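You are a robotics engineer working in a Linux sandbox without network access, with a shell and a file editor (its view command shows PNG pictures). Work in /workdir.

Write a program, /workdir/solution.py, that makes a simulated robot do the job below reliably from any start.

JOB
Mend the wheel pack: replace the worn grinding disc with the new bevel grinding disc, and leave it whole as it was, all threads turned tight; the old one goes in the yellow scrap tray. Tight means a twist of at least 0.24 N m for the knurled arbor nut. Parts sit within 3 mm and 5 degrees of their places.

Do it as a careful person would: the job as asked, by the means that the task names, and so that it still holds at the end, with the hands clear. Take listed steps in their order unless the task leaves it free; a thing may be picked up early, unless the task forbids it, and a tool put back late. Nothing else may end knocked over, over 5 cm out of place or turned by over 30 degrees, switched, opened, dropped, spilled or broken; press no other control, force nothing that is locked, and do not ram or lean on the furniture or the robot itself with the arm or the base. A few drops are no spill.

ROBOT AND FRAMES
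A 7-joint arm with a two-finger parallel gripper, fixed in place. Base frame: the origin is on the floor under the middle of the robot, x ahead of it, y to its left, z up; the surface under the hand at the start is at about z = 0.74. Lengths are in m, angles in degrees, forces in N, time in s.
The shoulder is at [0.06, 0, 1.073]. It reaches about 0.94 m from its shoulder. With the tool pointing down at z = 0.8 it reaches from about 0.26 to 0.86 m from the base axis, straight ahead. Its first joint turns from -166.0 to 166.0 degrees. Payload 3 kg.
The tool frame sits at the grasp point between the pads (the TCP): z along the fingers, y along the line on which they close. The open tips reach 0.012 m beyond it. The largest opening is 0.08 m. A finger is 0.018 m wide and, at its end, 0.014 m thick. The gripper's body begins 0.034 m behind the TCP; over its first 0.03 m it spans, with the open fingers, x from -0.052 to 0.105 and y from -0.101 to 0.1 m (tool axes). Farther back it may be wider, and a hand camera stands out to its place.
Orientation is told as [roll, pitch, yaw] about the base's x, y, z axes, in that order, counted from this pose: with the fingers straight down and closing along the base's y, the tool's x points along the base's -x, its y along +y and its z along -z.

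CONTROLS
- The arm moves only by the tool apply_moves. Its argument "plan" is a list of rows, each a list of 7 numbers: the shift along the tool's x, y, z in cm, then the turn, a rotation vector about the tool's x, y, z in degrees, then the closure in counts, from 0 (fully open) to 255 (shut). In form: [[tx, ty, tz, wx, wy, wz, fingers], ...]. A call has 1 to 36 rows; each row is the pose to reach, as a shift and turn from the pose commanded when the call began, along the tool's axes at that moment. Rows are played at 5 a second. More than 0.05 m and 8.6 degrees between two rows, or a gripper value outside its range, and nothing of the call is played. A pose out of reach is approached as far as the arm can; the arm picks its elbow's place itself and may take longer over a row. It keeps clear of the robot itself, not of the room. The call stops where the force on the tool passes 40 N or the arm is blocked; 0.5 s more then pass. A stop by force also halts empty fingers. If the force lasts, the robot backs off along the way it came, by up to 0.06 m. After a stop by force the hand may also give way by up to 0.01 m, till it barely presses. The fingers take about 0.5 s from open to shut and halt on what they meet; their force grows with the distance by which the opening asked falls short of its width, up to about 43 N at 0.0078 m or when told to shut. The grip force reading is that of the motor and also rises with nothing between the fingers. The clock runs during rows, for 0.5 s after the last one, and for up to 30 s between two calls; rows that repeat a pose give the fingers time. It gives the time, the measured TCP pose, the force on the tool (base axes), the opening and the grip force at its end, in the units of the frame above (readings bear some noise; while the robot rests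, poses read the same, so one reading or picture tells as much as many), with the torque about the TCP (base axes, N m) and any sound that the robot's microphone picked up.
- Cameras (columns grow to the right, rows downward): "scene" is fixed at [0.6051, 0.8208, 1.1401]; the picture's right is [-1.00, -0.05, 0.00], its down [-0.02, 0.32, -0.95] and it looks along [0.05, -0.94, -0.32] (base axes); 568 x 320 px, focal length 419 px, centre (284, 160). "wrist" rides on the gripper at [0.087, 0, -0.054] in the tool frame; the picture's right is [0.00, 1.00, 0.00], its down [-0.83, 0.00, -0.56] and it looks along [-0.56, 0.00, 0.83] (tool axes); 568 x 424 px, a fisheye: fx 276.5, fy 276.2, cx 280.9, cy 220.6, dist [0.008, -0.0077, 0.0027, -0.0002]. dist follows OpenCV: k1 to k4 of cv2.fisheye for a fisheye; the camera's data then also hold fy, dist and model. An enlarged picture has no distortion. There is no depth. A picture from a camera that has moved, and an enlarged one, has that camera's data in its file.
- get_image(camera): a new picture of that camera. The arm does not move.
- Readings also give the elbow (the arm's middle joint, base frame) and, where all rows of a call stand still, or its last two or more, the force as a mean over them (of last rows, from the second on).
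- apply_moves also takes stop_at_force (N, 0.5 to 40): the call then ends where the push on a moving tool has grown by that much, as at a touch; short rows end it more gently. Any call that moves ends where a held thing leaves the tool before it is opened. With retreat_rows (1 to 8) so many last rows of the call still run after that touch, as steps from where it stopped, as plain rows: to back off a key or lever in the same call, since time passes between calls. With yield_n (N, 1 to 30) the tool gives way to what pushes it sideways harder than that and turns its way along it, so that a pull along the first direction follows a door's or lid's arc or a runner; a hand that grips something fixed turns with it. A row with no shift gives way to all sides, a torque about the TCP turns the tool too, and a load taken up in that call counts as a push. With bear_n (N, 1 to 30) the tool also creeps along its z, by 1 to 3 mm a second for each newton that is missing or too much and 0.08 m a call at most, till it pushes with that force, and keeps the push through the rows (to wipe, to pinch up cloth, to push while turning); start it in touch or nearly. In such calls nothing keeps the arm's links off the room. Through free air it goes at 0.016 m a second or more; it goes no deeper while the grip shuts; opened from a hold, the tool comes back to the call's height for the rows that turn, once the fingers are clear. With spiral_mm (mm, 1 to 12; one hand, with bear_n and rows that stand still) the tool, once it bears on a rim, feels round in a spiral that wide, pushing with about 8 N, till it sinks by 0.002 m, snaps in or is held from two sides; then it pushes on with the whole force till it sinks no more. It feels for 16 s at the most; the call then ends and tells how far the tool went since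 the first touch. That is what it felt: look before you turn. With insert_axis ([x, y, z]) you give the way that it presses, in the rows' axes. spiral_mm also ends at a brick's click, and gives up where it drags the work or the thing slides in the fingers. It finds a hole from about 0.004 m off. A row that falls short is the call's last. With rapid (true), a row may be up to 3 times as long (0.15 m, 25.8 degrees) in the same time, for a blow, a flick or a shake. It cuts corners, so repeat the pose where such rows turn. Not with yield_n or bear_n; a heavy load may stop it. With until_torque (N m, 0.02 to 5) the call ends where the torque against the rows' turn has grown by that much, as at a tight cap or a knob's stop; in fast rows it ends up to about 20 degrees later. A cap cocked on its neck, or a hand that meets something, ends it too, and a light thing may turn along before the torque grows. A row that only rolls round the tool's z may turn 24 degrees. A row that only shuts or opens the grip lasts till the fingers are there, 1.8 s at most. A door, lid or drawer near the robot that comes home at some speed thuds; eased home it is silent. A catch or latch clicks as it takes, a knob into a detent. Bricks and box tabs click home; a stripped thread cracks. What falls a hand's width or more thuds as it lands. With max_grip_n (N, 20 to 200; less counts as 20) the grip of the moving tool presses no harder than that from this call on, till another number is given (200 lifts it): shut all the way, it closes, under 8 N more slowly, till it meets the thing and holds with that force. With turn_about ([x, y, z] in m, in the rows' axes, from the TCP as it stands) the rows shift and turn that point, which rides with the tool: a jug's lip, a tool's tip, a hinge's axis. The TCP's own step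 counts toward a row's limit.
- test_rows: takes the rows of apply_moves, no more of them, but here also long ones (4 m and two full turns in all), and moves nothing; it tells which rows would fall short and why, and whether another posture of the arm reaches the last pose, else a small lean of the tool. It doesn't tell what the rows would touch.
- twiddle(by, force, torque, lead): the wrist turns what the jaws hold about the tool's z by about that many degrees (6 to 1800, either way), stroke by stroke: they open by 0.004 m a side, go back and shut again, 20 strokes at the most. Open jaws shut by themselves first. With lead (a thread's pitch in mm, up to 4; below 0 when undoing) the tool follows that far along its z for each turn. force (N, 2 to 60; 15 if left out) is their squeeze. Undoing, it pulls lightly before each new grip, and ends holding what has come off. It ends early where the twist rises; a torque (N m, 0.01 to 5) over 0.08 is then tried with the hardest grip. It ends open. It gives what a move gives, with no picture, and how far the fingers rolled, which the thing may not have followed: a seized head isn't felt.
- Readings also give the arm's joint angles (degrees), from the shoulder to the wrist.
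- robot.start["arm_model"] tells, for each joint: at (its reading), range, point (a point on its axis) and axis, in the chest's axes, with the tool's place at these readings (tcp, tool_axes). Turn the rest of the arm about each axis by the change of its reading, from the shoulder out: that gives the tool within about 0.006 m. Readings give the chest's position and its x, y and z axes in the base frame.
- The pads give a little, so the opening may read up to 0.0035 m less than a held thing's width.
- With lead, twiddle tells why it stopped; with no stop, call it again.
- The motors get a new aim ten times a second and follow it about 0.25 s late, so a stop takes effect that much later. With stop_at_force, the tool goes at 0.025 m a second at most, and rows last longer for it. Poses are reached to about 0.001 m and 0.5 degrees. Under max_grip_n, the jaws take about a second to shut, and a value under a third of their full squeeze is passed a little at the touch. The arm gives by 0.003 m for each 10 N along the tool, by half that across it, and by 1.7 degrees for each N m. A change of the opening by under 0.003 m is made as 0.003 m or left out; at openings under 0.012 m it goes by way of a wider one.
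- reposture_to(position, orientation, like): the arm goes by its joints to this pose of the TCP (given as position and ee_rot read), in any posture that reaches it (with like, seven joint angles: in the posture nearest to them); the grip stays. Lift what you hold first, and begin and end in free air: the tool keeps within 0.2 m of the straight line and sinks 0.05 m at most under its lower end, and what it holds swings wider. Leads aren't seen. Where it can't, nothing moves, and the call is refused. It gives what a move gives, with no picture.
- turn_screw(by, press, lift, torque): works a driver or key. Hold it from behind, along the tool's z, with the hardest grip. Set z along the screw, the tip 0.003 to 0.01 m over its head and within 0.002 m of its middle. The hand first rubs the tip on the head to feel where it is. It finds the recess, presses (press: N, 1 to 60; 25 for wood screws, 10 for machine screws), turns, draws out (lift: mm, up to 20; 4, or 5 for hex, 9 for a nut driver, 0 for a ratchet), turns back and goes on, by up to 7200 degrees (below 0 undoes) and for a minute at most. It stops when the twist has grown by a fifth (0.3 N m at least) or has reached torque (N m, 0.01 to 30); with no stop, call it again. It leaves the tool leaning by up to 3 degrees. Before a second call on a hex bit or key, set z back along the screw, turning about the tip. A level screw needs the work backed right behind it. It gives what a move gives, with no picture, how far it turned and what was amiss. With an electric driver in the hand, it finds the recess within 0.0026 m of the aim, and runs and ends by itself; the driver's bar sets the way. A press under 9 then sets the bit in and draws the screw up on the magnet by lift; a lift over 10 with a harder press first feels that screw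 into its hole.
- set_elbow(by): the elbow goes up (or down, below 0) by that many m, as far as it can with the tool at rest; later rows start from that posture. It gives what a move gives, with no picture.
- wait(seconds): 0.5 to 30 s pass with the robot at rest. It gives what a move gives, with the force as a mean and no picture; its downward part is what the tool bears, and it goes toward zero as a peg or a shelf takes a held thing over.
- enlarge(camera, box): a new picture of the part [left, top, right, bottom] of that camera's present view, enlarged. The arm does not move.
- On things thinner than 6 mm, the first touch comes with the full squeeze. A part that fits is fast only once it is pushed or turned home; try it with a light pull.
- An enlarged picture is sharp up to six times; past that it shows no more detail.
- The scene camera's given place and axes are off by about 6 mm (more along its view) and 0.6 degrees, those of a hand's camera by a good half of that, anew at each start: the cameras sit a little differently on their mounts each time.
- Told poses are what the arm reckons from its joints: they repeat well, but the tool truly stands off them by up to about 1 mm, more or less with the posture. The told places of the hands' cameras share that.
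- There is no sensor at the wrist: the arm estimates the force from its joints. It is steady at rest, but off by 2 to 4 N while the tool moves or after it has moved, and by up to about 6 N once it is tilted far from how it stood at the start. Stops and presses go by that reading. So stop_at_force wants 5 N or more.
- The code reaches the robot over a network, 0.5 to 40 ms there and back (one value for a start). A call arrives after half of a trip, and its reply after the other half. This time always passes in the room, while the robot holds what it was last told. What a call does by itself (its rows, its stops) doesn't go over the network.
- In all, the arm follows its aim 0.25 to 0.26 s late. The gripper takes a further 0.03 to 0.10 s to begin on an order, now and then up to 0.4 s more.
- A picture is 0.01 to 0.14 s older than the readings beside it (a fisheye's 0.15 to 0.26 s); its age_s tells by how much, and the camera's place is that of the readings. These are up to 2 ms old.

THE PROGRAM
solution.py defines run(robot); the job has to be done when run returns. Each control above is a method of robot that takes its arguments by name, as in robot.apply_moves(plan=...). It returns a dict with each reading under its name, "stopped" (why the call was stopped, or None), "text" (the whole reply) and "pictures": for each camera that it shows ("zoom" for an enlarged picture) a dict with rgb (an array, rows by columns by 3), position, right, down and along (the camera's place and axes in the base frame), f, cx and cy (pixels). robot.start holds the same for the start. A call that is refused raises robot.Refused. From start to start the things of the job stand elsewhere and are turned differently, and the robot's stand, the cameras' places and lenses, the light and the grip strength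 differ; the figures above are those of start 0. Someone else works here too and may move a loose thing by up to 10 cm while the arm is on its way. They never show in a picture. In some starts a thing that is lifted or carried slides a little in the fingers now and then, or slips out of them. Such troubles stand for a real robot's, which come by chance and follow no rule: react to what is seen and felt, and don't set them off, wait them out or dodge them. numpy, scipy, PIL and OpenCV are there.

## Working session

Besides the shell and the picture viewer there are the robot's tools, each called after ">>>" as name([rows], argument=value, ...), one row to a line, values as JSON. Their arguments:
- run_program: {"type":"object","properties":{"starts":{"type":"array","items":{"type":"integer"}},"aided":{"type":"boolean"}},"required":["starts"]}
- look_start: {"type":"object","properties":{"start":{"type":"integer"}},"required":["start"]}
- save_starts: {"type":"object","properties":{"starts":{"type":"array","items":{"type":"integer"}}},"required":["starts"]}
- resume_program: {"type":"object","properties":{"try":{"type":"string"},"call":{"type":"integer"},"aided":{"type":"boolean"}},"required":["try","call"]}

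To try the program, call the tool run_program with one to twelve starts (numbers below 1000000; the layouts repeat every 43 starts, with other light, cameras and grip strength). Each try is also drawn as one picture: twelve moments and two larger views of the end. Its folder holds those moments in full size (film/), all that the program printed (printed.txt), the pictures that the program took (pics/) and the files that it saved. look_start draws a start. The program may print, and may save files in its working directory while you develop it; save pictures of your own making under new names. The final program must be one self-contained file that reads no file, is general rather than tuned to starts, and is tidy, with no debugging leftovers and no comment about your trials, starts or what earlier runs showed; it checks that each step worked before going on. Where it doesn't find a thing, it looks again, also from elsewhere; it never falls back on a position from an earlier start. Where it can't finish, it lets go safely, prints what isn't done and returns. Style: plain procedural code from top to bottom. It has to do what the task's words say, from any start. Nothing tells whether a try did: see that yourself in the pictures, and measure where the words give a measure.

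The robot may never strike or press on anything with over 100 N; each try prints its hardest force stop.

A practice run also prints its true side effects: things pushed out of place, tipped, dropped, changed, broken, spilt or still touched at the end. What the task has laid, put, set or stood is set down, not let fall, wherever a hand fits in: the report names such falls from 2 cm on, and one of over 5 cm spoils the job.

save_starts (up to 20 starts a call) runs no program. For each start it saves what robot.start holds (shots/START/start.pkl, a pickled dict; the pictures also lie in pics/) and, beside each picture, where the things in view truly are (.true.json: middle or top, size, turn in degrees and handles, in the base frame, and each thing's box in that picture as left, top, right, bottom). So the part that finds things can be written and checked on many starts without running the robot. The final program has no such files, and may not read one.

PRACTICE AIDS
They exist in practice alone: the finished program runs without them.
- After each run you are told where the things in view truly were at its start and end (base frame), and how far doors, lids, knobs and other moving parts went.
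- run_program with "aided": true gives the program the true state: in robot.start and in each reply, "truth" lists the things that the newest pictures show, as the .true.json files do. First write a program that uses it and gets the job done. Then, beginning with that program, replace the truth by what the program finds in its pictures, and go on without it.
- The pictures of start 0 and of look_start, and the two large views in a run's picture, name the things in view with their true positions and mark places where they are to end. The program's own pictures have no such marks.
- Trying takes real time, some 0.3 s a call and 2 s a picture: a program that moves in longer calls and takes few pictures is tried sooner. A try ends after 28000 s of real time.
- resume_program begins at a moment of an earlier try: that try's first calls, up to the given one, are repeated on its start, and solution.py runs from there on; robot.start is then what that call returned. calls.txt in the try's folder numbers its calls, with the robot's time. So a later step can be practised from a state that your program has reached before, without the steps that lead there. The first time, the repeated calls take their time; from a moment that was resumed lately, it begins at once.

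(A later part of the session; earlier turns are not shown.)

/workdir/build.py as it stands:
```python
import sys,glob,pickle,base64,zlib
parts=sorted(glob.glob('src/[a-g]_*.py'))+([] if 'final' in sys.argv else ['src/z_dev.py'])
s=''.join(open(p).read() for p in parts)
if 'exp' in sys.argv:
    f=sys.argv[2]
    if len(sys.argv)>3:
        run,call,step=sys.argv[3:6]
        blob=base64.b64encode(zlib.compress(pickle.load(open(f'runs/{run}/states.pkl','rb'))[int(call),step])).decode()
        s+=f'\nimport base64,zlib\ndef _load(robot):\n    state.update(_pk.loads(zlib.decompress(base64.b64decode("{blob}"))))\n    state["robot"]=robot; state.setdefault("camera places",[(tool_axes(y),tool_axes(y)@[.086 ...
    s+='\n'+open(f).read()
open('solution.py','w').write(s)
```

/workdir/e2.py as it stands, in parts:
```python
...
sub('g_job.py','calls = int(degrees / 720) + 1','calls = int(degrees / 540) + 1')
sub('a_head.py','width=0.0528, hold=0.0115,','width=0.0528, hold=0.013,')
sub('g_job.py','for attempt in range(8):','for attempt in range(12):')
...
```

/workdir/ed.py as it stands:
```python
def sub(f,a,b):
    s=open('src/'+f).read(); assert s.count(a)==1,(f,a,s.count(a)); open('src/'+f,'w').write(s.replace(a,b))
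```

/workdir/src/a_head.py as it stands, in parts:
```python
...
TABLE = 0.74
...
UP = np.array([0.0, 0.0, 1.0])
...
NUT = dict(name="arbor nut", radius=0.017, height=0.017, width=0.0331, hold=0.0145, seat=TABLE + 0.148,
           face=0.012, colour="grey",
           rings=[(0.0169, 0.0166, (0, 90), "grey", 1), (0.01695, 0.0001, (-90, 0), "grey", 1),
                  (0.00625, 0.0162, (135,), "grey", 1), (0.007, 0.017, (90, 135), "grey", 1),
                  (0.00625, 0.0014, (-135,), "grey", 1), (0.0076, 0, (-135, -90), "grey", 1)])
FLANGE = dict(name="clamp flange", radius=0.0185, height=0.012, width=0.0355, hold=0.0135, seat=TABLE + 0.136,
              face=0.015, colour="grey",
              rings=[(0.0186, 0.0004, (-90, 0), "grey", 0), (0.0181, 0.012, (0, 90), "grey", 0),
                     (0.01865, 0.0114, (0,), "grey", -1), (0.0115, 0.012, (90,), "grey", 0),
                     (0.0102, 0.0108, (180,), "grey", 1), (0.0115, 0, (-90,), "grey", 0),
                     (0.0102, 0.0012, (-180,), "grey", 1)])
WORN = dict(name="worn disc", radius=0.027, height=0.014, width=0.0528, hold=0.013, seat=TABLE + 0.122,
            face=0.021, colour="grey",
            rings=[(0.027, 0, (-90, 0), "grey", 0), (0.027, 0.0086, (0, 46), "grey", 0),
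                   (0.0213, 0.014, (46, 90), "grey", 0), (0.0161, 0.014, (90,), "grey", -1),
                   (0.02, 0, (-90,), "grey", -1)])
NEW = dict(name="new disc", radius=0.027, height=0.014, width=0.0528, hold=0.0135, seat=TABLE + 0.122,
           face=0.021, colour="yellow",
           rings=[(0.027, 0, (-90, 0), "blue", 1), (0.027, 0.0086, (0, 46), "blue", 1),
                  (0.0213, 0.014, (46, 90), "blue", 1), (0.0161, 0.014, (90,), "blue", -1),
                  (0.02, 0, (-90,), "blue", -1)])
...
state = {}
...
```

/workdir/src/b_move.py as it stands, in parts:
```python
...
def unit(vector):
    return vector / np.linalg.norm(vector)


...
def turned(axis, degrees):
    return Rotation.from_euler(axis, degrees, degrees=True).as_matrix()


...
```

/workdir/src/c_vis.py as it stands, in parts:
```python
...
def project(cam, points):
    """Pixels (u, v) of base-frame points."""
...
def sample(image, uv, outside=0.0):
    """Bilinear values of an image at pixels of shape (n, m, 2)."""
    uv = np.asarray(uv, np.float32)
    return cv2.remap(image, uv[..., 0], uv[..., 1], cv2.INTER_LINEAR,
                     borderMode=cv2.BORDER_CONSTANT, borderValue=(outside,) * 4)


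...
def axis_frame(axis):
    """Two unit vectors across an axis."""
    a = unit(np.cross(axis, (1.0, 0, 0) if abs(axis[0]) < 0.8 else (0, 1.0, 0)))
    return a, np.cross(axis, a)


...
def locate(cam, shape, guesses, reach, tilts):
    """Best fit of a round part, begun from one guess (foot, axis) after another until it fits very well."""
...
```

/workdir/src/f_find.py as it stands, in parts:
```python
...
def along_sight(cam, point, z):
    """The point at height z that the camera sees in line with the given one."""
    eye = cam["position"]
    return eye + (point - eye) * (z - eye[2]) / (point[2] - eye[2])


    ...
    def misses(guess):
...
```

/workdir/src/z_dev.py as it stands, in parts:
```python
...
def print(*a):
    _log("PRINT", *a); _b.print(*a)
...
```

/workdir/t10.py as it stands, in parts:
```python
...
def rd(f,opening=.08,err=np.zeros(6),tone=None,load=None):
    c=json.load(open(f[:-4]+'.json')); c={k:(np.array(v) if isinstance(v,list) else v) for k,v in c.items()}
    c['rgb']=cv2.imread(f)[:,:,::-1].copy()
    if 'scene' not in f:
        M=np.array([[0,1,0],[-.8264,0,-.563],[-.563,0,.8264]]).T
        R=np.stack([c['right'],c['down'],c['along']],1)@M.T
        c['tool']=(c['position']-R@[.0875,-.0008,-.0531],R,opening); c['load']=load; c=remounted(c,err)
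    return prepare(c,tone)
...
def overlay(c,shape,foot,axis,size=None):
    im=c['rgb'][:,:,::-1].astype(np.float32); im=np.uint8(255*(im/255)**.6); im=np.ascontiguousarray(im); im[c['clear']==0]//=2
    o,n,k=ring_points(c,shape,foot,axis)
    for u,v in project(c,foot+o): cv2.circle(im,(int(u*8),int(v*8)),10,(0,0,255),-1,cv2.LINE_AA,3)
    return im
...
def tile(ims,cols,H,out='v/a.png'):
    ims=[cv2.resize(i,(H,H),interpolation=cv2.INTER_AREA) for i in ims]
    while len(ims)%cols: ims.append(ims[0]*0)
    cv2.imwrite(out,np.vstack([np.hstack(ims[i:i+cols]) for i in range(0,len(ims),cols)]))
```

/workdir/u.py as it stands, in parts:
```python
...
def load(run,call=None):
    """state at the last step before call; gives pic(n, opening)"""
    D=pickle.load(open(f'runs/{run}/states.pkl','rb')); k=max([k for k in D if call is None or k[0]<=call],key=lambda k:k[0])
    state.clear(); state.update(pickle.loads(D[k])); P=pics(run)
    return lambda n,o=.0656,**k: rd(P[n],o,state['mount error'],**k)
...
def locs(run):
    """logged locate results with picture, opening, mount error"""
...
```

```bash
cd /workdir && cat src/c_vis.py && cat > t36.py <<'E'
exec(open('u.py').read())
pic=load('051_start129',140)
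ims=[]
for n in (81,131,138,89):
    c=pic(n,.049)
    ims.append(cv2.resize(np.uint8(255*(c['rgb'][:,:,::-1]/255.)**.7),(400,400)))
cv2.imwrite('v/a.png',np.hstack(ims))
E
python t36.py
```

```text
# ---------------------------------------------------------------- pictures

def project(cam, points):
    """Pixels (u, v) of base-frame points."""
    d = np.asarray(points, float) - cam["position"]
    x, y, z = d @ cam["right"], d @ cam["down"], d @ cam["along"]
    if cam.get("model") == "fisheye":
        r = np.maximum(np.hypot(x, y), 1e-9)
        a = np.arctan2(r, z)
        k = cam["dist"]
        scale = a * (1 + a * a * (k[0] + a * a * (k[1] + a * a * (k[2] + a * a * k[3])))) / r
    else:
        scale = 1 / np.maximum(z, 1e-3)
    return np.stack([cam["cx"] + cam["f"] * x * scale,
                     cam["cy"] + cam.get("fy", cam["f"]) * y * scale], -1)


def sample(image, uv, outside=0.0):
    """Bilinear values of an image at pixels of shape (n, m, 2)."""
    uv = np.asarray(uv, np.float32)
    return cv2.remap(image, uv[..., 0], uv[..., 1], cv2.INTER_LINEAR,
                     borderMode=cv2.BORDER_CONSTANT, borderValue=(outside,) * 4)


def clear_view(cam):
    """Mask of the pixels that neither the hand, its load nor the lens's rim hides."""
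    rows, cols = cam["rgb"].shape[:2]
    mask = np.zeros((rows, cols), np.uint8)
    mask[3:-3, 3:-3] = 1
    if "tool" not in cam:
        return mask
    tcp, axes, opening = cam["tool"]
    if cam.get("model") == "fisheye":
        v, u = np.mgrid[:rows, :cols]
        mask[np.hypot(u - cam["cx"], v - cam["cy"]) > 1.0 * cam["f"]] = 0
    half = opening / 2
    blocks = [[(x, y, -0.036) for x in (-0.05, 0.034) for y in np.linspace(-0.1, 0.1, 21)]]
    for side in (-1, 1):
        tip = [(x, side * (half + y), z) for x in (-0.011, 0.011)
               for y in (-0.001, 0.017) for z in (-0.009, 0.0135)]
        root = [(x, side * (half + y), z) for x in (-0.013, 0.013)
                for y, z in ((0.006, -0.008), (0.02, 0.0), (0.014, -0.036), (0.036, -0.022), (0.036, -0.036))]
        blocks += [tip, root]
    if cam.get("load"):
        turn = np.linspace(0, 2 * np.pi, 24)
        blocks.append([(cam["load"] * np.cos(t), cam["load"] * np.sin(t), z) for t in turn for z in (-0.005, 0.016)])
    for block in blocks:
        uv = np.clip(project(cam, tcp + np.array(block) @ axes.T), -2e4, 2e4)
        if block is blocks[0]:
            edge = uv[21:]
            cv2.fillPoly(mask, [np.int32(np.vstack([edge, edge[::-1] + (0, 2e3)]))], 0)
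        else:
            cv2.fillConvexPoly(mask, cv2.convexHull(np.int32(uv)), 0)
    return mask


def prepare(cam, tone=None):
    """Adds the channels in which things are sought: log brightness and log colour ratios.

    They count from the given tone, or else from that of the picture's grey areas.
    """
    logs = np.log(cv2.GaussianBlur(cam["rgb"].astype(np.float32), (0, 0), 0.8) + 8)
    channels = np.stack([logs.mean(2), logs[..., 0] - logs[..., 1], logs[..., 2] - logs[..., 1]])
    cam["clear"] = clear_view(cam)
    if tone is None:
        tone = np.median(channels[:, (cam["clear"] > 0) & (np.hypot(*channels[1:]) < 0.4)], 1)
    cam["tone"] = tone
    cam["grey"], cam["red"], cam["blue"] = channels - tone[:, None, None]
    return cam


def axis_frame(axis):
    """Two unit vectors across an axis."""
    a = unit(np.cross(axis, (1.0, 0, 0) if abs(axis[0]) < 0.8 else (0, 1.0, 0)))
    return a, np.cross(axis, a)


def ring_points(cam, shape, foot, axis):
    """Points on those edges of a round part that the camera can see.

    Gives their offsets from the foot, their outward normals in the picture and their ring numbers.
    """
    a, b = axis_frame(axis)
    offsets, normals, numbers = [], [], []
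    for number, (radius, height, faces, _, _) in enumerate(shape["rings"]):
        turn = np.linspace(0, 2 * np.pi, int(24 + 2400 * radius), endpoint=False)
        out = np.outer(np.cos(turn), a) + np.outer(np.sin(turn), b)
        offset = radius * out + height * axis
        eye = cam["position"] - foot - offset
        eye /= np.linalg.norm(eye, axis=1, keepdims=True)
        facing = [np.cos(np.radians(f)) * (out * eye).sum(1) + np.sin(np.radians(f)) * (eye @ axis)
                  for f in faces]
        if len(facing) == 1:
            seen = facing[0] > 0.15
        else:
            seen = (np.maximum(*facing) > 0.06) & (np.minimum(*facing) < -0.06)
        if radius < 0.7 * shape["radius"]:
            seen &= np.sign(sum(faces)) * (eye @ axis) > 0.1
        for cover_radius, cover_height in shape.get("covers", ()):
            if cover_height > height + 1e-4:
                rise = (cover_height - height) / np.maximum(eye @ axis, 0.05)
                passing = offset + rise[:, None] * eye - cover_height * axis
                seen &= np.linalg.norm(passing, axis=1) > cover_radius
        uv = project(cam, foot + offset)
        along = project(cam, foot + offset + 1e-4 * np.cross(axis, out)) - uv
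        normal = along[:, ::-1] * (1, -1) / np.linalg.norm(along, axis=1, keepdims=True)
        normal *= np.sign(((project(cam, foot + offset + 1e-4 * out) - uv) * normal).sum(1))[:, None]
        seen &= sample(cam["clear"], uv[None])[0] > 0
        offsets.append(offset[seen])
        normals.append(normal[seen])
        numbers.append(np.full(seen.sum(), number))
    return np.vstack(offsets), np.vstack(normals), np.concatenate(numbers)


def edge_steps(cam, shape, uv, normals, numbers, shifts, gap):
    """Step of each ring's own channel across its edge, at the given shifts along the normals."""
    steps = np.zeros((len(uv), len(shifts)), np.float32)
    spots = uv[:, None] + shifts[None, :, None] * normals[:, None]
    for number, (_, _, _, channel, sign) in enumerate(shape["rings"]):
        own = numbers == number
        if own.any():
            reach = gap * normals[own][:, None]
            step = sample(cam[channel], spots[own] + reach, np.nan) - sample(cam[channel], spots[own] - reach, np.nan)
            steps[own] = np.nan_to_num(step * sign if sign else np.abs(step))
    return steps


def fit_rings(cam, shape, foot, axis, tilts, windows=(3, 2, 1.2, 0.8, 0.6, 0.6)):
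    """Moves a round part until its edges lie on the picture's; the windows are in mm.

    Gives its foot, its axis and the share of its visible edges that were found.
    """
    share = 0.0
    for window in windows:
        offsets, normals, numbers = ring_points(cam, shape, foot, axis)
        if len(offsets) < 25:
            return foot, axis, 0.0
        uv = project(cam, foot + offsets)
        pixel = cam["f"] * 0.001 / np.linalg.norm(foot - cam["position"])
        shifts = np.linspace(-1, 1, 31) * max(window * pixel, 2.0)
        steps = edge_steps(cam, shape, uv, normals, numbers, shifts, max(1.2, 0.2 * pixel))
        best = np.argmax(steps * (1 - 0.4 * (shifts / shifts[-1]) ** 2), 1)
        strength = steps[np.arange(len(uv)), best]
        peak = np.maximum(steps - 0.6 * strength[:, None], 0) * (np.abs(shifts - shifts[best][:, None]) < 2.5)
        miss = (peak * shifts).sum(1) / (peak.sum(1) + 1e-9) / pixel
        found = (strength > 0.04) & (best > 0) & (best < len(shifts) - 1)
        share = np.mean(found & (np.abs(miss) < 0.3))
        a, b = axis_frame(axis)
        moves = [0.001 * e for e in np.eye(3)]
        if tilts:
            moves += [np.cross(e, offsets) * np.radians(1) for e in (a, b)]
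        slope = np.stack([((project(cam, foot + offsets + 0.1 * m) - uv) * normals).sum(1) * 10 / pixel
                          for m in moves], 1)
        change = np.zeros(len(moves))
        for spread in (window, window / 2, window / 4):
            weight = found * np.minimum(strength / 0.15, 1) / (1 + ((miss - slope @ change) / spread) ** 2) ** 2
            change = np.linalg.solve(slope.T @ (weight[:, None] * slope) + 0.01 * np.eye(len(moves)),
                                     slope.T @ (weight * miss))
        foot = foot + 0.001 * change[:3]
        if tilts:
            axis = Rotation.from_rotvec(np.radians(change[3] * a + change[4] * b)).apply(axis)
    return foot, axis, share


def best_shifts(cam, shape, foot, axis, reach, count):
    """The places across the line of sight, within reach of the foot, where the edges match best."""
    offsets, normals, numbers = ring_points(cam, shape, foot, axis)
    if len(offsets) < 25:
        return []
    a, b = axis_frame(unit(foot - cam["position"]))
    ticks = np.arange(-reach, reach + 1e-6, 0.0007)
    grid = (ticks[:, None, None] * a + ticks[None, :, None] * b).reshape(-1, 3)
    uv = project(cam, foot + offsets)
    slide = project(cam, foot + grid) - project(cam, foot)
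    gap = max(1.5, cam["f"] * 0.0007 / np.linalg.norm(foot - cam["position"]))
    score = np.zeros(len(grid))
    for number, (_, _, _, channel, sign) in enumerate(shape["rings"]):
        own = numbers == number
        if own.any():
            spots = uv[own][None] + slide[:, None]
            step = (sample(cam[channel], spots + gap * normals[own], np.nan)
                    - sample(cam[channel], spots - gap * normals[own], np.nan))
            score += np.clip(np.nan_to_num(step * sign if sign else np.abs(step)), 0, 0.3).sum(1)
    score = score.reshape(len(ticks), -1)
    peaks = np.flatnonzero(score == ndimage.maximum_filter(score, 5))
    return [foot + grid[i] for i in peaks[np.argsort(-score.flat[peaks])][:count]]


def locate(cam, shape, guesses, reach, tilts):
    """Best fit of a round part, begun from one guess (foot, axis) after another until it fits very well."""
    best = (*guesses[0], 0.0)
    for number, (foot, axis) in enumerate(guesses):
        if best[2] > (0.9 if number < 3 else 0.78):
            break
        for start in best_shifts(cam, shape, foot, axis, reach, 2):
            fits = [best, fit_rings(cam, shape, start, axis, False)]
            if tilts:
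                fits.append(fit_rings(cam, shape, fits[1][0], axis, True, (1.5, 1.0, 0.8, 0.6, 0.6)))
                fits.append(fit_rings(cam, shape, start, axis, True))
            best = max(fits, key=lambda fit: fit[2])
    return fit_rings(cam, shape, best[0], best[1], tilts, (0.8, 0.6, 0.6)) if best[2] else best


def circle_in(cam, middle, axis, radius):
    """The pixels of a circle."""
    turn = np.linspace(0, 2 * np.pi, 90)[None, :, None]
    a, b = axis_frame(axis)
    return project(cam, middle + radius * (np.cos(turn) * a + np.sin(turn) * b))


def has_colour(part, red, blue):
    """Where the colour ratios are those of the part."""
    return {"grey": np.hypot(red, blue) < 0.25, "yellow": blue < YELLOW, "purple": blue > 0.15}[part["colour"]]


def has_tint(cam, part, foot, axis):
    """Whether a thing at this pose has the part's colour."""
    uv = circle_in(cam, foot + part["height"] / 2 * axis, axis, part["face"])
    seen = sample(cam["clear"], uv) > 0
    return seen.sum() > 10 and has_colour(part, *(np.median(sample(cam[name], uv)[seen]) for name in ("red", "blue")))


def shows_underside(cam, foot, axis):
    """Whether the nut's upper face is its underside, where the bore has the wider chamfer."""
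    foot = fit_rings(cam, dict(NUT, rings=NUT["rings"][:2]), foot, axis, False, (1, 0.6, 0.6))[0]
    face = foot + NUT["height"] * axis * (axis[2] > 0)
    radii = np.arange(0.0105, 0.004, -0.00005)
    grey = np.vstack([sample(cam["grey"], circle_in(cam, face, axis, radius)) for radius in radii])
    grey = ndimage.uniform_filter(grey, (5, 7), mode=("nearest", "wrap"))
    change = np.abs(grey - grey[:30].mean(0))
    off_face = change > max(0.04, 6 * change[:30].mean())
    edge = radii[np.argmax(off_face, 0)] * off_face.any(0)
    return np.median(edge + np.roll(edge, len(edge) // 2)) / 2 > 0.00735


def remounted(cam, error):
    """A wrist camera's data with the error of its mount (mm and degrees, in the tool's axes) taken out."""
    axes = cam["tool"][1]
    turn = Rotation.from_rotvec(axes @ error[3:6], degrees=True).as_matrix()
    return dict(cam, position=cam["position"] + axes @ error[:3] / 1000,
                **{name: turn @ cam[name] for name in ("right", "down", "along")})


def come_to_rest():
    note(state["robot"].wait(seconds=0.5))
    check_hold()


def camera_offset():
    """The part of the way from the TCP to the camera's told place that does not turn with the hand."""
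    turns, ways = zip(*state["camera places"])
    terms = np.vstack([np.hstack([axes, np.eye(3)[:, :2]]) for axes in turns])
    return at_height(np.linalg.lstsq(terms, np.concatenate(ways), rcond=None)[0][3:], 0)


def wrist_picture(reply, name, masked):
    """The wrist camera's data from a reply; once it is calibrated, places count as the tool's readings do."""
    cam = dict(reply["pictures"][name], tool=(state["tcp"], state["axes"], state["opening"]))
    state["camera places"].append((state["axes"], cam["position"] - state["tcp"]))
    if state["mount error"].any():
        cam["position"] = cam["position"] - camera_offset()
    if masked and state["held"]:
        cam["load"] = state["held"]["radius"] + 0.003
    return remounted(cam, state["mount error"])


def wide_view():
    """A whole picture of the wrist camera."""
    come_to_rest()
    state["wide"] = prepare(wrist_picture(state["robot"].get_image(camera="wrist"), "wrist", True))
    return state["wide"]


def close_view(point, radius, masked=True):
    """An enlarged picture of the wrist camera round a point."""
    come_to_rest()
    wide = state["wide"]
    as_then = wide["tool"][0] + wide["tool"][1] @ ((point - state["tcp"]) @ state["axes"])
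    half = int(np.clip(wide["f"] * radius / np.linalg.norm(as_then - wide["position"]), 36, 150))
    u, v = np.clip(project(wide, as_then), half, np.array(wide["rgb"].shape[1::-1]) - half).astype(int).tolist()
    reply = state["robot"].enlarge(camera="wrist", box=[u - half, v - half, u + half, v + half])
    return prepare(wrist_picture(reply, "zoom", masked), wide["tone"])
```

View /workdir/v/a.png

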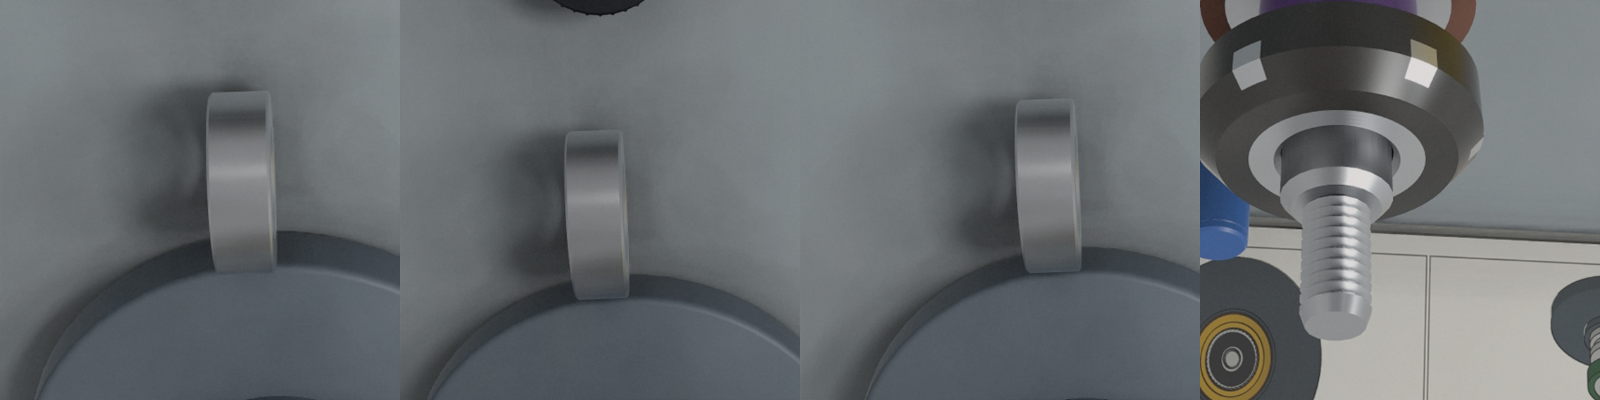

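```bash
cd /workdir && mkdir -p old/src_051 && cp src/* old/src_051/ && cat t10.py | head -40 && cat > e3.py <<'E'
from ed import sub
sub('c_vis.py','''def ring_points(cam, shape, foot, axis):
    """Points on those edges of a round part that the camera can see.

    Gives their offsets from the foot, their outward normals in the picture and their ring numbers.
    """
    a, b = axis_frame(axis)
    offsets, normals, numbers = [], [], []
    for number, (radius, height, faces, _, _) in enumerate(shape["rings"]):
''','''def visible_edges(cam, shape, foot, axis):
    """The edges of a round part that face the camera: (ring number, offsets from the foot, way out, way along)."""
    a, b = axis_frame(axis)
    for number, (radius, height, faces, _, _) in enumerate(shape["rings"]):
''')
sub('c_vis.py','''                seen &= np.linalg.norm(passing, axis=1) > cover_radius
        uv = project(cam, foot + offset)
        along = project(cam, foot + offset + 1e-4 * np.cross(axis, out)) - uv
        normal = along[:, ::-1] * (1, -1) / np.linalg.norm(along, axis=1, keepdims=True)
        normal *= np.sign(((project(cam, foot + offset + 1e-4 * out) - uv) * normal).sum(1))[:, None]
        seen &= sample(cam["clear"], uv[None])[0] > 0
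        offsets.append(offset[seen])
        normals.append(normal[seen])
        numbers.append(np.full(seen.sum(), number))
    return np.vstack(offsets), np.vstack(normals), np.concatenate(numbers)
''','''                seen &= np.linalg.norm(passing, axis=1) > cover_radius
        if seen.any():
            yield number, offset[seen], out[seen], np.cross(axis, out[seen])
    eye = unit(cam["position"] - foot)
    if abs(eye @ axis) < 0.4:
        # Seen from the side, the straight outline between the first two rings counts too.
        (radius, first, *_), (_, second, *_) = shape["rings"][:2]
        for out in np.outer((-1, 1), unit(np.cross(eye, axis))):
            yield 0, radius * out + np.outer(np.linspace(first, second, 14)[1:-1], axis), out, axis


def ring_points(cam, shape, foot, axis):
    """Points on the edges that the camera sees: offsets from the foot, outward normals in the picture, ring numbers."""
    offsets, normals, numbers = [np.zeros((0, 3))], [np.zeros((0, 2))], [np.zeros(0, int)]
    for number, offset, out, tangent in visible_edges(cam, shape, foot, axis):
        uv = project(cam, foot + offset)
        along = project(cam, foot + offset + 1e-4 * tangent) - uv
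        normal = along[:, ::-1] * (1, -1) / np.linalg.norm(along, axis=1, keepdims=True)
        normal *= np.sign(((project(cam, foot + offset + 1e-4 * out) - uv) * normal).sum(1))[:, None]
        seen = sample(cam["clear"], uv[None])[0] > 0
        offsets.append(offset[seen])
        normals.append(normal[seen])
        numbers.append(np.full(seen.sum(), number))
    return np.vstack(offsets), np.vstack(normals), np.concatenate(numbers)
''')
E
python e3.py && python build.py && cat > t37.py <<'E'
exec(open('u.py').read())
import glob,sys,time
P={p['name']:p for p in (NUT,FLANGE,WORN,NEW)}
axes0=[UP,-UP]+[turned("z", heading) @ turned("y", tilt) @ UP for tilt, step in ((90, 12), (25, 60), (155, 60)) for heading in range(0, 360, step)]
for run in sorted(glob.glob('runs/04[5-9]*')+glob.glob('runs/05*')):
    run=run[5:]
    try: L=locs(run); load(run)
    except Exception as e: continue
    for l in L:
        if 70<l['tilt']<110 and l['share']>.6 and not l['shut'] and 'none' not in l['next'] and l['name'] in P:
            part=P[l['name']]
            try: ax=unit(np.array(eval(l['next'][l['next'].index('['):l['next'].index(']')+1])))
            except Exception: continue
            c=rd(l['f'],l['o'],state['mount error'])
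            mid=l['foot']+part['height']/2*ax
            v=abs(unit(c['position']-mid)@ax)
            if v>.45: continue
            m0=along_sight(c,mid,TABLE+part['radius']+.002)
            f,a,s=locate(c,part,[(m0-part['height']/2*x,x) for x in [ax,-ax]],.016,True)
            print(run,l['n'],l['name'][:6],'v%.2f'%v,'old',mid.round(4),l['share'],'new',(f+part['height']/2*a).round(4),a.round(2),round(s,2),flush=True)
E
timeout 550 python t37.py
```

```text
import sys,glob,json,pickle,time,numpy as np,cv2
exec(''.join(open(p).read() for p in sorted(glob.glob('src/[a-g]_*.py'))))
np.set_printoptions(precision=4,suppress=True,linewidth=200)
def rd(f,opening=.08,err=np.zeros(6),tone=None,load=None):
    c=json.load(open(f[:-4]+'.json')); c={k:(np.array(v) if isinstance(v,list) else v) for k,v in c.items()}
    c['rgb']=cv2.imread(f)[:,:,::-1].copy()
    if 'scene' not in f:
        M=np.array([[0,1,0],[-.8264,0,-.563],[-.563,0,.8264]]).T
        R=np.stack([c['right'],c['down'],c['along']],1)@M.T
        c['tool']=(c['position']-R@[.0875,-.0008,-.0531],R,opening); c['load']=load; c=remounted(c,err)
    return prepare(c,tone)
def truths(s):
    th={}
    for c in ('scene','wrist'):
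        for t in json.load(open(f'shots/{s%43}/pics/000_{c}.true.json'))['things']: th[t['name']]=t
    return th
def overlay(c,shape,foot,axis,size=None):
    im=c['rgb'][:,:,::-1].astype(np.float32); im=np.uint8(255*(im/255)**.6); im=np.ascontiguousarray(im); im[c['clear']==0]//=2
    o,n,k=ring_points(c,shape,foot,axis)
    for u,v in project(c,foot+o): cv2.circle(im,(int(u*8),int(v*8)),10,(0,0,255),-1,cv2.LINE_AA,3)
    return im
def misses(c,shape,foot,axis,win=1.0):
    o,n,k=ring_points(c,shape,foot,axis); uv=project(c,foot+o); px=c['f']*.001/np.linalg.norm(foot-c['position']); sh=np.linspace(-1,1,41)*win*px
    st=edge_steps(c,shape,uv,n,k,sh,max(1.2,.2*px)); b=st.argmax(1); ok=st.max(1)>.04
    return ' '.join('%d:%+.2f(%d/%d)'%(j,np.median(sh[b][(k==j)&ok]/px) if ((k==j)&ok).any() else 0,((k==j)&ok&(abs(sh[b]/px)<.3)).sum(),(k==j).sum()) for j in np.unique(k))
def tile(ims,cols,H,out='v/a.png'):
    ims=[cv2.resize(i,(H,H),interpolation=cv2.INTER_AREA) for i in ims]
    while len(ims)%cols: ims.append(ims[0]*0)
    cv2.imwrite(out,np.vstack([np.hstack(ims[i:i+cols]) for i in range(0,len(ims),cols)]))
046_start112 275 arbor  v0.05 old [0.6428 0.6168 0.7668] 0.77 new [0.6453 0.6169 0.758 ] [ 0.02 -1.    0.05] 0.0
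046_start112 385 arbor  v0.11 old [0.6513 0.5849 0.7822] 0.63 new [0.65   0.6022 0.7728] [ 0.99  0.16 -0.05] 0.21
046_start112 455 arbor  v0.11 old [0.6367 0.599  0.7794] 0.66 new [0.6301 0.5923 0.7878] [ 0.7  -0.72  0.05] 0.55
046_start112 493 arbor  v0.06 old [0.3852 0.4615 0.7497] 1.0 new [0.3814 0.456  0.7647] [ 0.67 -0.74  0.04] 0.87
046_start112 558 arbor  v0.06 old [0.383  0.4579 0.7524] 1.0 new [0.38   0.4539 0.7636] [ 0.68 -0.73  0.04] 0.85
051_start124 248 arbor  v0.06 old [0.3251 0.404  0.7504] 1.0 new [0.3238 0.399  0.7638] [-0.7   0.72 -0.04] 0.89
051_start129 81 clamp  v0.09 old [0.5379 0.0043 0.7546] 0.72 new [0.5364 0.0054 0.7571] [ 0.08 -1.   -0.03] 0.81
051_start129 89 clamp  v0.01 old [0.8409 0.0264 0.7697] 1.0 new [0.8559 0.0282 0.7637] [ 0.06 -1.   -0.04] 0.78
051_start129 102 clamp  v0.07 old [0.5293 0.0049 0.7734] 0.75 new [0.5365 0.0056 0.7565] [ 0.08 -1.   -0.03] 0.69
051_start129 106 clamp  v0.03 old [0.7611 0.0134 0.7537] 0.83 new [0.7698 0.0146 0.75  ] [-0.03  1.    0.02] 0.72
051_start129 118 clamp  v0.28 old [0.5362 0.0053 0.7561] 0.74 new [0.5356 0.0061 0.7569] [ 0.07 -1.    0.  ] 0.76
051_start129 131 clamp  v0.09 old [0.5364 0.0041 0.7574] 0.65 new [0.5358 0.0052 0.758 ] [ 0.08 -1.   -0.03] 0.71
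051_start129 138 clamp  v0.12 old [ 0.5347 -0.0073  0.7676] 0.78 new [0.5358 0.0053 0.758 ] [ 0.08 -1.   -0.02] 0.69
051_start129 145 clamp  v0.12 old [ 0.5347 -0.0073  0.7673] 0.82 new [0.5357 0.0052 0.7583] [-0.08  1.    0.02] 0.69
051_start129 152 clamp  v0.12 old [ 0.5346 -0.0073  0.7673] 0.77 new [0.5357 0.0053 0.7582] [ 0.08 -1.   -0.02] 0.74
051_start129 159 clamp  v0.13 old [ 0.5346 -0.0073  0.7672] 0.78 new [0.5357 0.0054 0.7582] [ 0.08 -1.   -0.04] 0.77
051_start129 166 clamp  v0.12 old [ 0.5347 -0.0074  0.7676] 0.72 new [0.5357 0.0053 0.7582] [ 0.08 -1.   -0.03] 0.68
051_start129 172 clamp  v0.02 old [0.8045 0.0237 0.7737] 0.79 new [0.8273 0.0206 0.7621] [-0.01  1.    0.  ] 0.62
051_start129 183 clamp  v0.09 old [ 0.53   -0.0072  0.7736] 0.77 new [0.5365 0.0056 0.7564] [ 0.08 -1.   -0.03] 0.72
051_start129 188 clamp  v0.05 old [ 0.5384 -0.0072  0.7619] 0.83 new [0.5346 0.0057 0.7621] [-0.05  1.   -0.05] 0.96
```

```bash
cd /workdir && cat > t38.py <<'E'
exec(open('u.py').read())
ims=[]
for run,n in (('046_start112',275),('046_start112',385),('046_start112',455),('046_start112',493),('051_start124',248),('051_start129',138)):
    L=locs(run); load(run); l=[l for l in L if l['n']==n][0]
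    part=NUT if 'nut' in l['name'] else FLANGE
    ax=unit(np.array(eval(l['next'][l['next'].index('['):l['next'].index(']')+1])))
    c=rd(l['f'],l['o'],state['mount error']); mid=l['foot']+part['height']/2*ax
    m0=along_sight(c,mid,TABLE+part['radius']+.002)
    f,a,s=locate(c,part,[(m0-part['height']/2*x,x) for x in [ax,-ax]],.016,True)
    ims.append(overlay(c,part,f,a)); print(n,s,np.linalg.norm(f-c['position']),misses(c,part,f,a) if s else '')
tile(ims,3,520)
E
python t38.py
```

```text
275 0.0 0.35018427564157095 
385 0.20652173913043478 0.3925350173721289 0:+0.20(16/54) 1:+1.00(1/32) 4:-0.20(1/18) 5:-0.15(1/18)
455 0.5529411764705883 0.3198011849477438 0:+0.00(26/56) 1:+0.03(20/29)
493 0.8679245283018868 0.2500133839403517 0:+0.00(20/24) 1:+0.00(25/29)
248 0.8867924528301887 0.24808628429551632 0:+0.00(47/53)
138 0.6867469879518072 0.251342016423383 0:+0.00(23/24) 1:-0.15(30/30) 2:+0.40(3/29)
```

View /workdir/v/a.png

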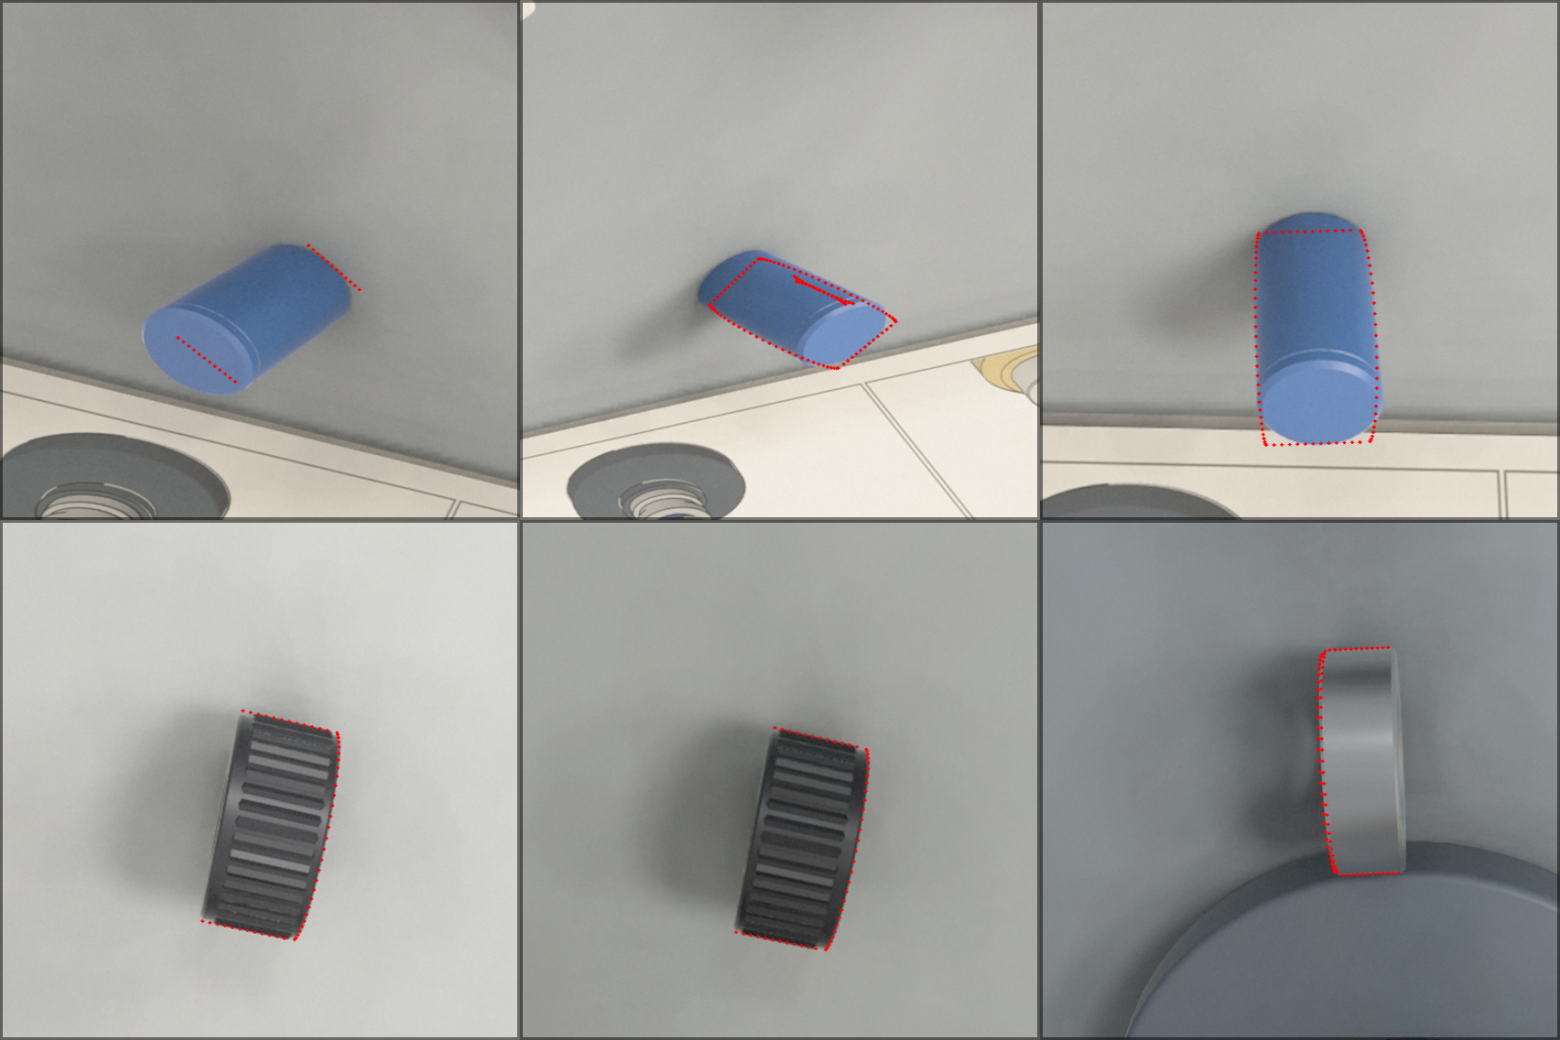

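```bash
cd /workdir && cat > e4.py <<'E'
from ed import sub
sub('c_vis.py','''    a, b = axis_frame(axis)
    for number, (radius, height, faces, _, _) in enumerate(shape["rings"]):
''','''    a, b = axis_frame(axis)
    side_on = abs(unit(cam["position"] - foot) @ axis) < 0.4
    for number, (radius, height, faces, _, _) in enumerate(shape["rings"]):
''')
sub('c_vis.py','''            seen = (np.maximum(*facing) > 0.06) & (np.minimum(*facing) < -0.06)
''','''            margin = 0 if side_on else 0.06
            seen = (np.maximum(*facing) > margin) & (np.minimum(*facing) < -margin)
''')
sub('c_vis.py','''    eye = unit(cam["position"] - foot)
    if abs(eye @ axis) < 0.4:
        # Seen from the side, the straight outline between the first two rings counts too.
        (radius, first, *_), (_, second, *_) = shape["rings"][:2]
        for out in np.outer((-1, 1), unit(np.cross(eye, axis))):
            yield 0, radius * out + np.outer(np.linspace(first, second, 14)[1:-1], axis), out, axis
''','''    if side_on:
        # The rim's straight outline between the first two rings counts too.
        (radius, first, *_), (_, second, *_) = shape["rings"][:2]
        line = np.outer(np.linspace(first, second, 16)[2:-2], axis)
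        for out in np.outer((-1, 1), unit(np.cross(cam["position"] - foot, axis))):
            yield 0, (radius + shape.get("ribs", 0)) * out + line, out, axis
''')
sub('a_head.py','''           face=0.012, colour="grey",
''','''           face=0.012, colour="grey", ribs=0.0005,
''')
E
python e4.py && python t38.py && timeout 550 python t37.py
```

```text
275 0.32954545454545453 0.3466211549774159 0:+0.00(11/55) 1:-0.25(21/31)
385 0.32954545454545453 0.38192782496969574 0:+0.28(9/55) 1:+0.05(13/33)
455 0.5681818181818182 0.3243819017180599 0:+0.03(29/57) 1:+0.00(19/31)
493 0.9431818181818182 0.2572023182507271 0:+0.00(57/58) 1:+0.00(24/30)
248 0.9545454545454546 0.25677012597162435 0:+0.00(55/58) 1:+0.00(28/30)
138 0.7768595041322314 0.2512411801899319 0:+0.00(54/60) 1:-0.05(32/32) 2:+0.50(3/29)
046_start112 275 arbor  v0.05 old [0.6428 0.6168 0.7668] 0.77 new [0.6434 0.6131 0.7606] [0.04 1.   0.  ] 0.33
046_start112 385 arbor  v0.11 old [0.6513 0.5849 0.7822] 0.63 new [0.6505 0.5859 0.7687] [ 0.99  0.17 -0.01] 0.33
046_start112 455 arbor  v0.11 old [0.6367 0.599  0.7794] 0.66 new [0.6322 0.5947 0.7846] [ 0.69 -0.72  0.05] 0.57
046_start112 493 arbor  v0.06 old [0.3852 0.4615 0.7497] 1.0 new [0.3824 0.4587 0.7576] [ 0.68 -0.73 -0.  ] 0.94
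046_start112 558 arbor  v0.06 old [0.383  0.4579 0.7524] 1.0 new [0.3809 0.4564 0.7565] [ 0.69 -0.72  0.  ] 0.95
051_start124 248 arbor  v0.06 old [0.3251 0.404  0.7504] 1.0 new [0.3249 0.4014 0.7567] [ 0.71 -0.71 -0.  ] 0.95
051_start129 81 clamp  v0.09 old [0.5379 0.0043 0.7546] 0.72 new [0.5364 0.0054 0.757 ] [ 0.08 -1.   -0.03] 0.81
051_start129 89 clamp  v0.01 old [0.8409 0.0264 0.7697] 1.0 new [0.8852 0.0286 0.7529] [ 0.03 -1.   -0.02] 0.64
051_start129 102 clamp  v0.07 old [0.5293 0.0049 0.7734] 0.75 new [0.5368 0.0055 0.756 ] [ 0.08 -1.   -0.02] 0.77
051_start129 106 clamp  v0.03 old [0.7611 0.0134 0.7537] 0.83 new [0.7714 0.014  0.7485] [-0.02  1.    0.01] 0.38
051_start129 118 clamp  v0.28 old [0.5362 0.0053 0.7561] 0.74 new [0.5357 0.0061 0.7568] [ 0.07 -1.    0.  ] 0.75
051_start129 131 clamp  v0.09 old [0.5364 0.0041 0.7574] 0.65 new [0.5358 0.0052 0.7579] [ 0.08 -1.   -0.03] 0.84
051_start129 138 clamp  v0.12 old [ 0.5347 -0.0073  0.7676] 0.78 new [0.5357 0.0054 0.7581] [ 0.07 -1.   -0.02] 0.78
051_start129 145 clamp  v0.12 old [ 0.5347 -0.0073  0.7673] 0.82 new [0.5356 0.0054 0.7584] [ 0.07 -1.   -0.02] 0.79
051_start129 152 clamp  v0.12 old [ 0.5346 -0.0073  0.7673] 0.77 new [0.5356 0.0054 0.7584] [ 0.07 -1.   -0.02] 0.79
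051_start129 159 clamp  v0.13 old [ 0.5346 -0.0073  0.7672] 0.78 new [0.5356 0.0054 0.7584] [ 0.07 -1.   -0.02] 0.79
051_start129 166 clamp  v0.12 old [ 0.5347 -0.0074  0.7676] 0.72 new [0.5356 0.0054 0.7584] [ 0.07 -1.   -0.02] 0.79
051_start129 172 clamp  v0.02 old [0.8045 0.0237 0.7737] 0.79 new [0.8494 0.026  0.7419] [ 0.03 -1.    0.01] 0.67
051_start129 183 clamp  v0.09 old [ 0.53   -0.0072  0.7736] 0.77 new [0.5367 0.0055 0.7562] [ 0.08 -1.   -0.03] 0.77
051_start129 188 clamp  v0.05 old [ 0.5384 -0.0072  0.7619] 0.83 new [0.5357 0.0054 0.7585] [ 0.07 -1.   -0.02] 0.74
```

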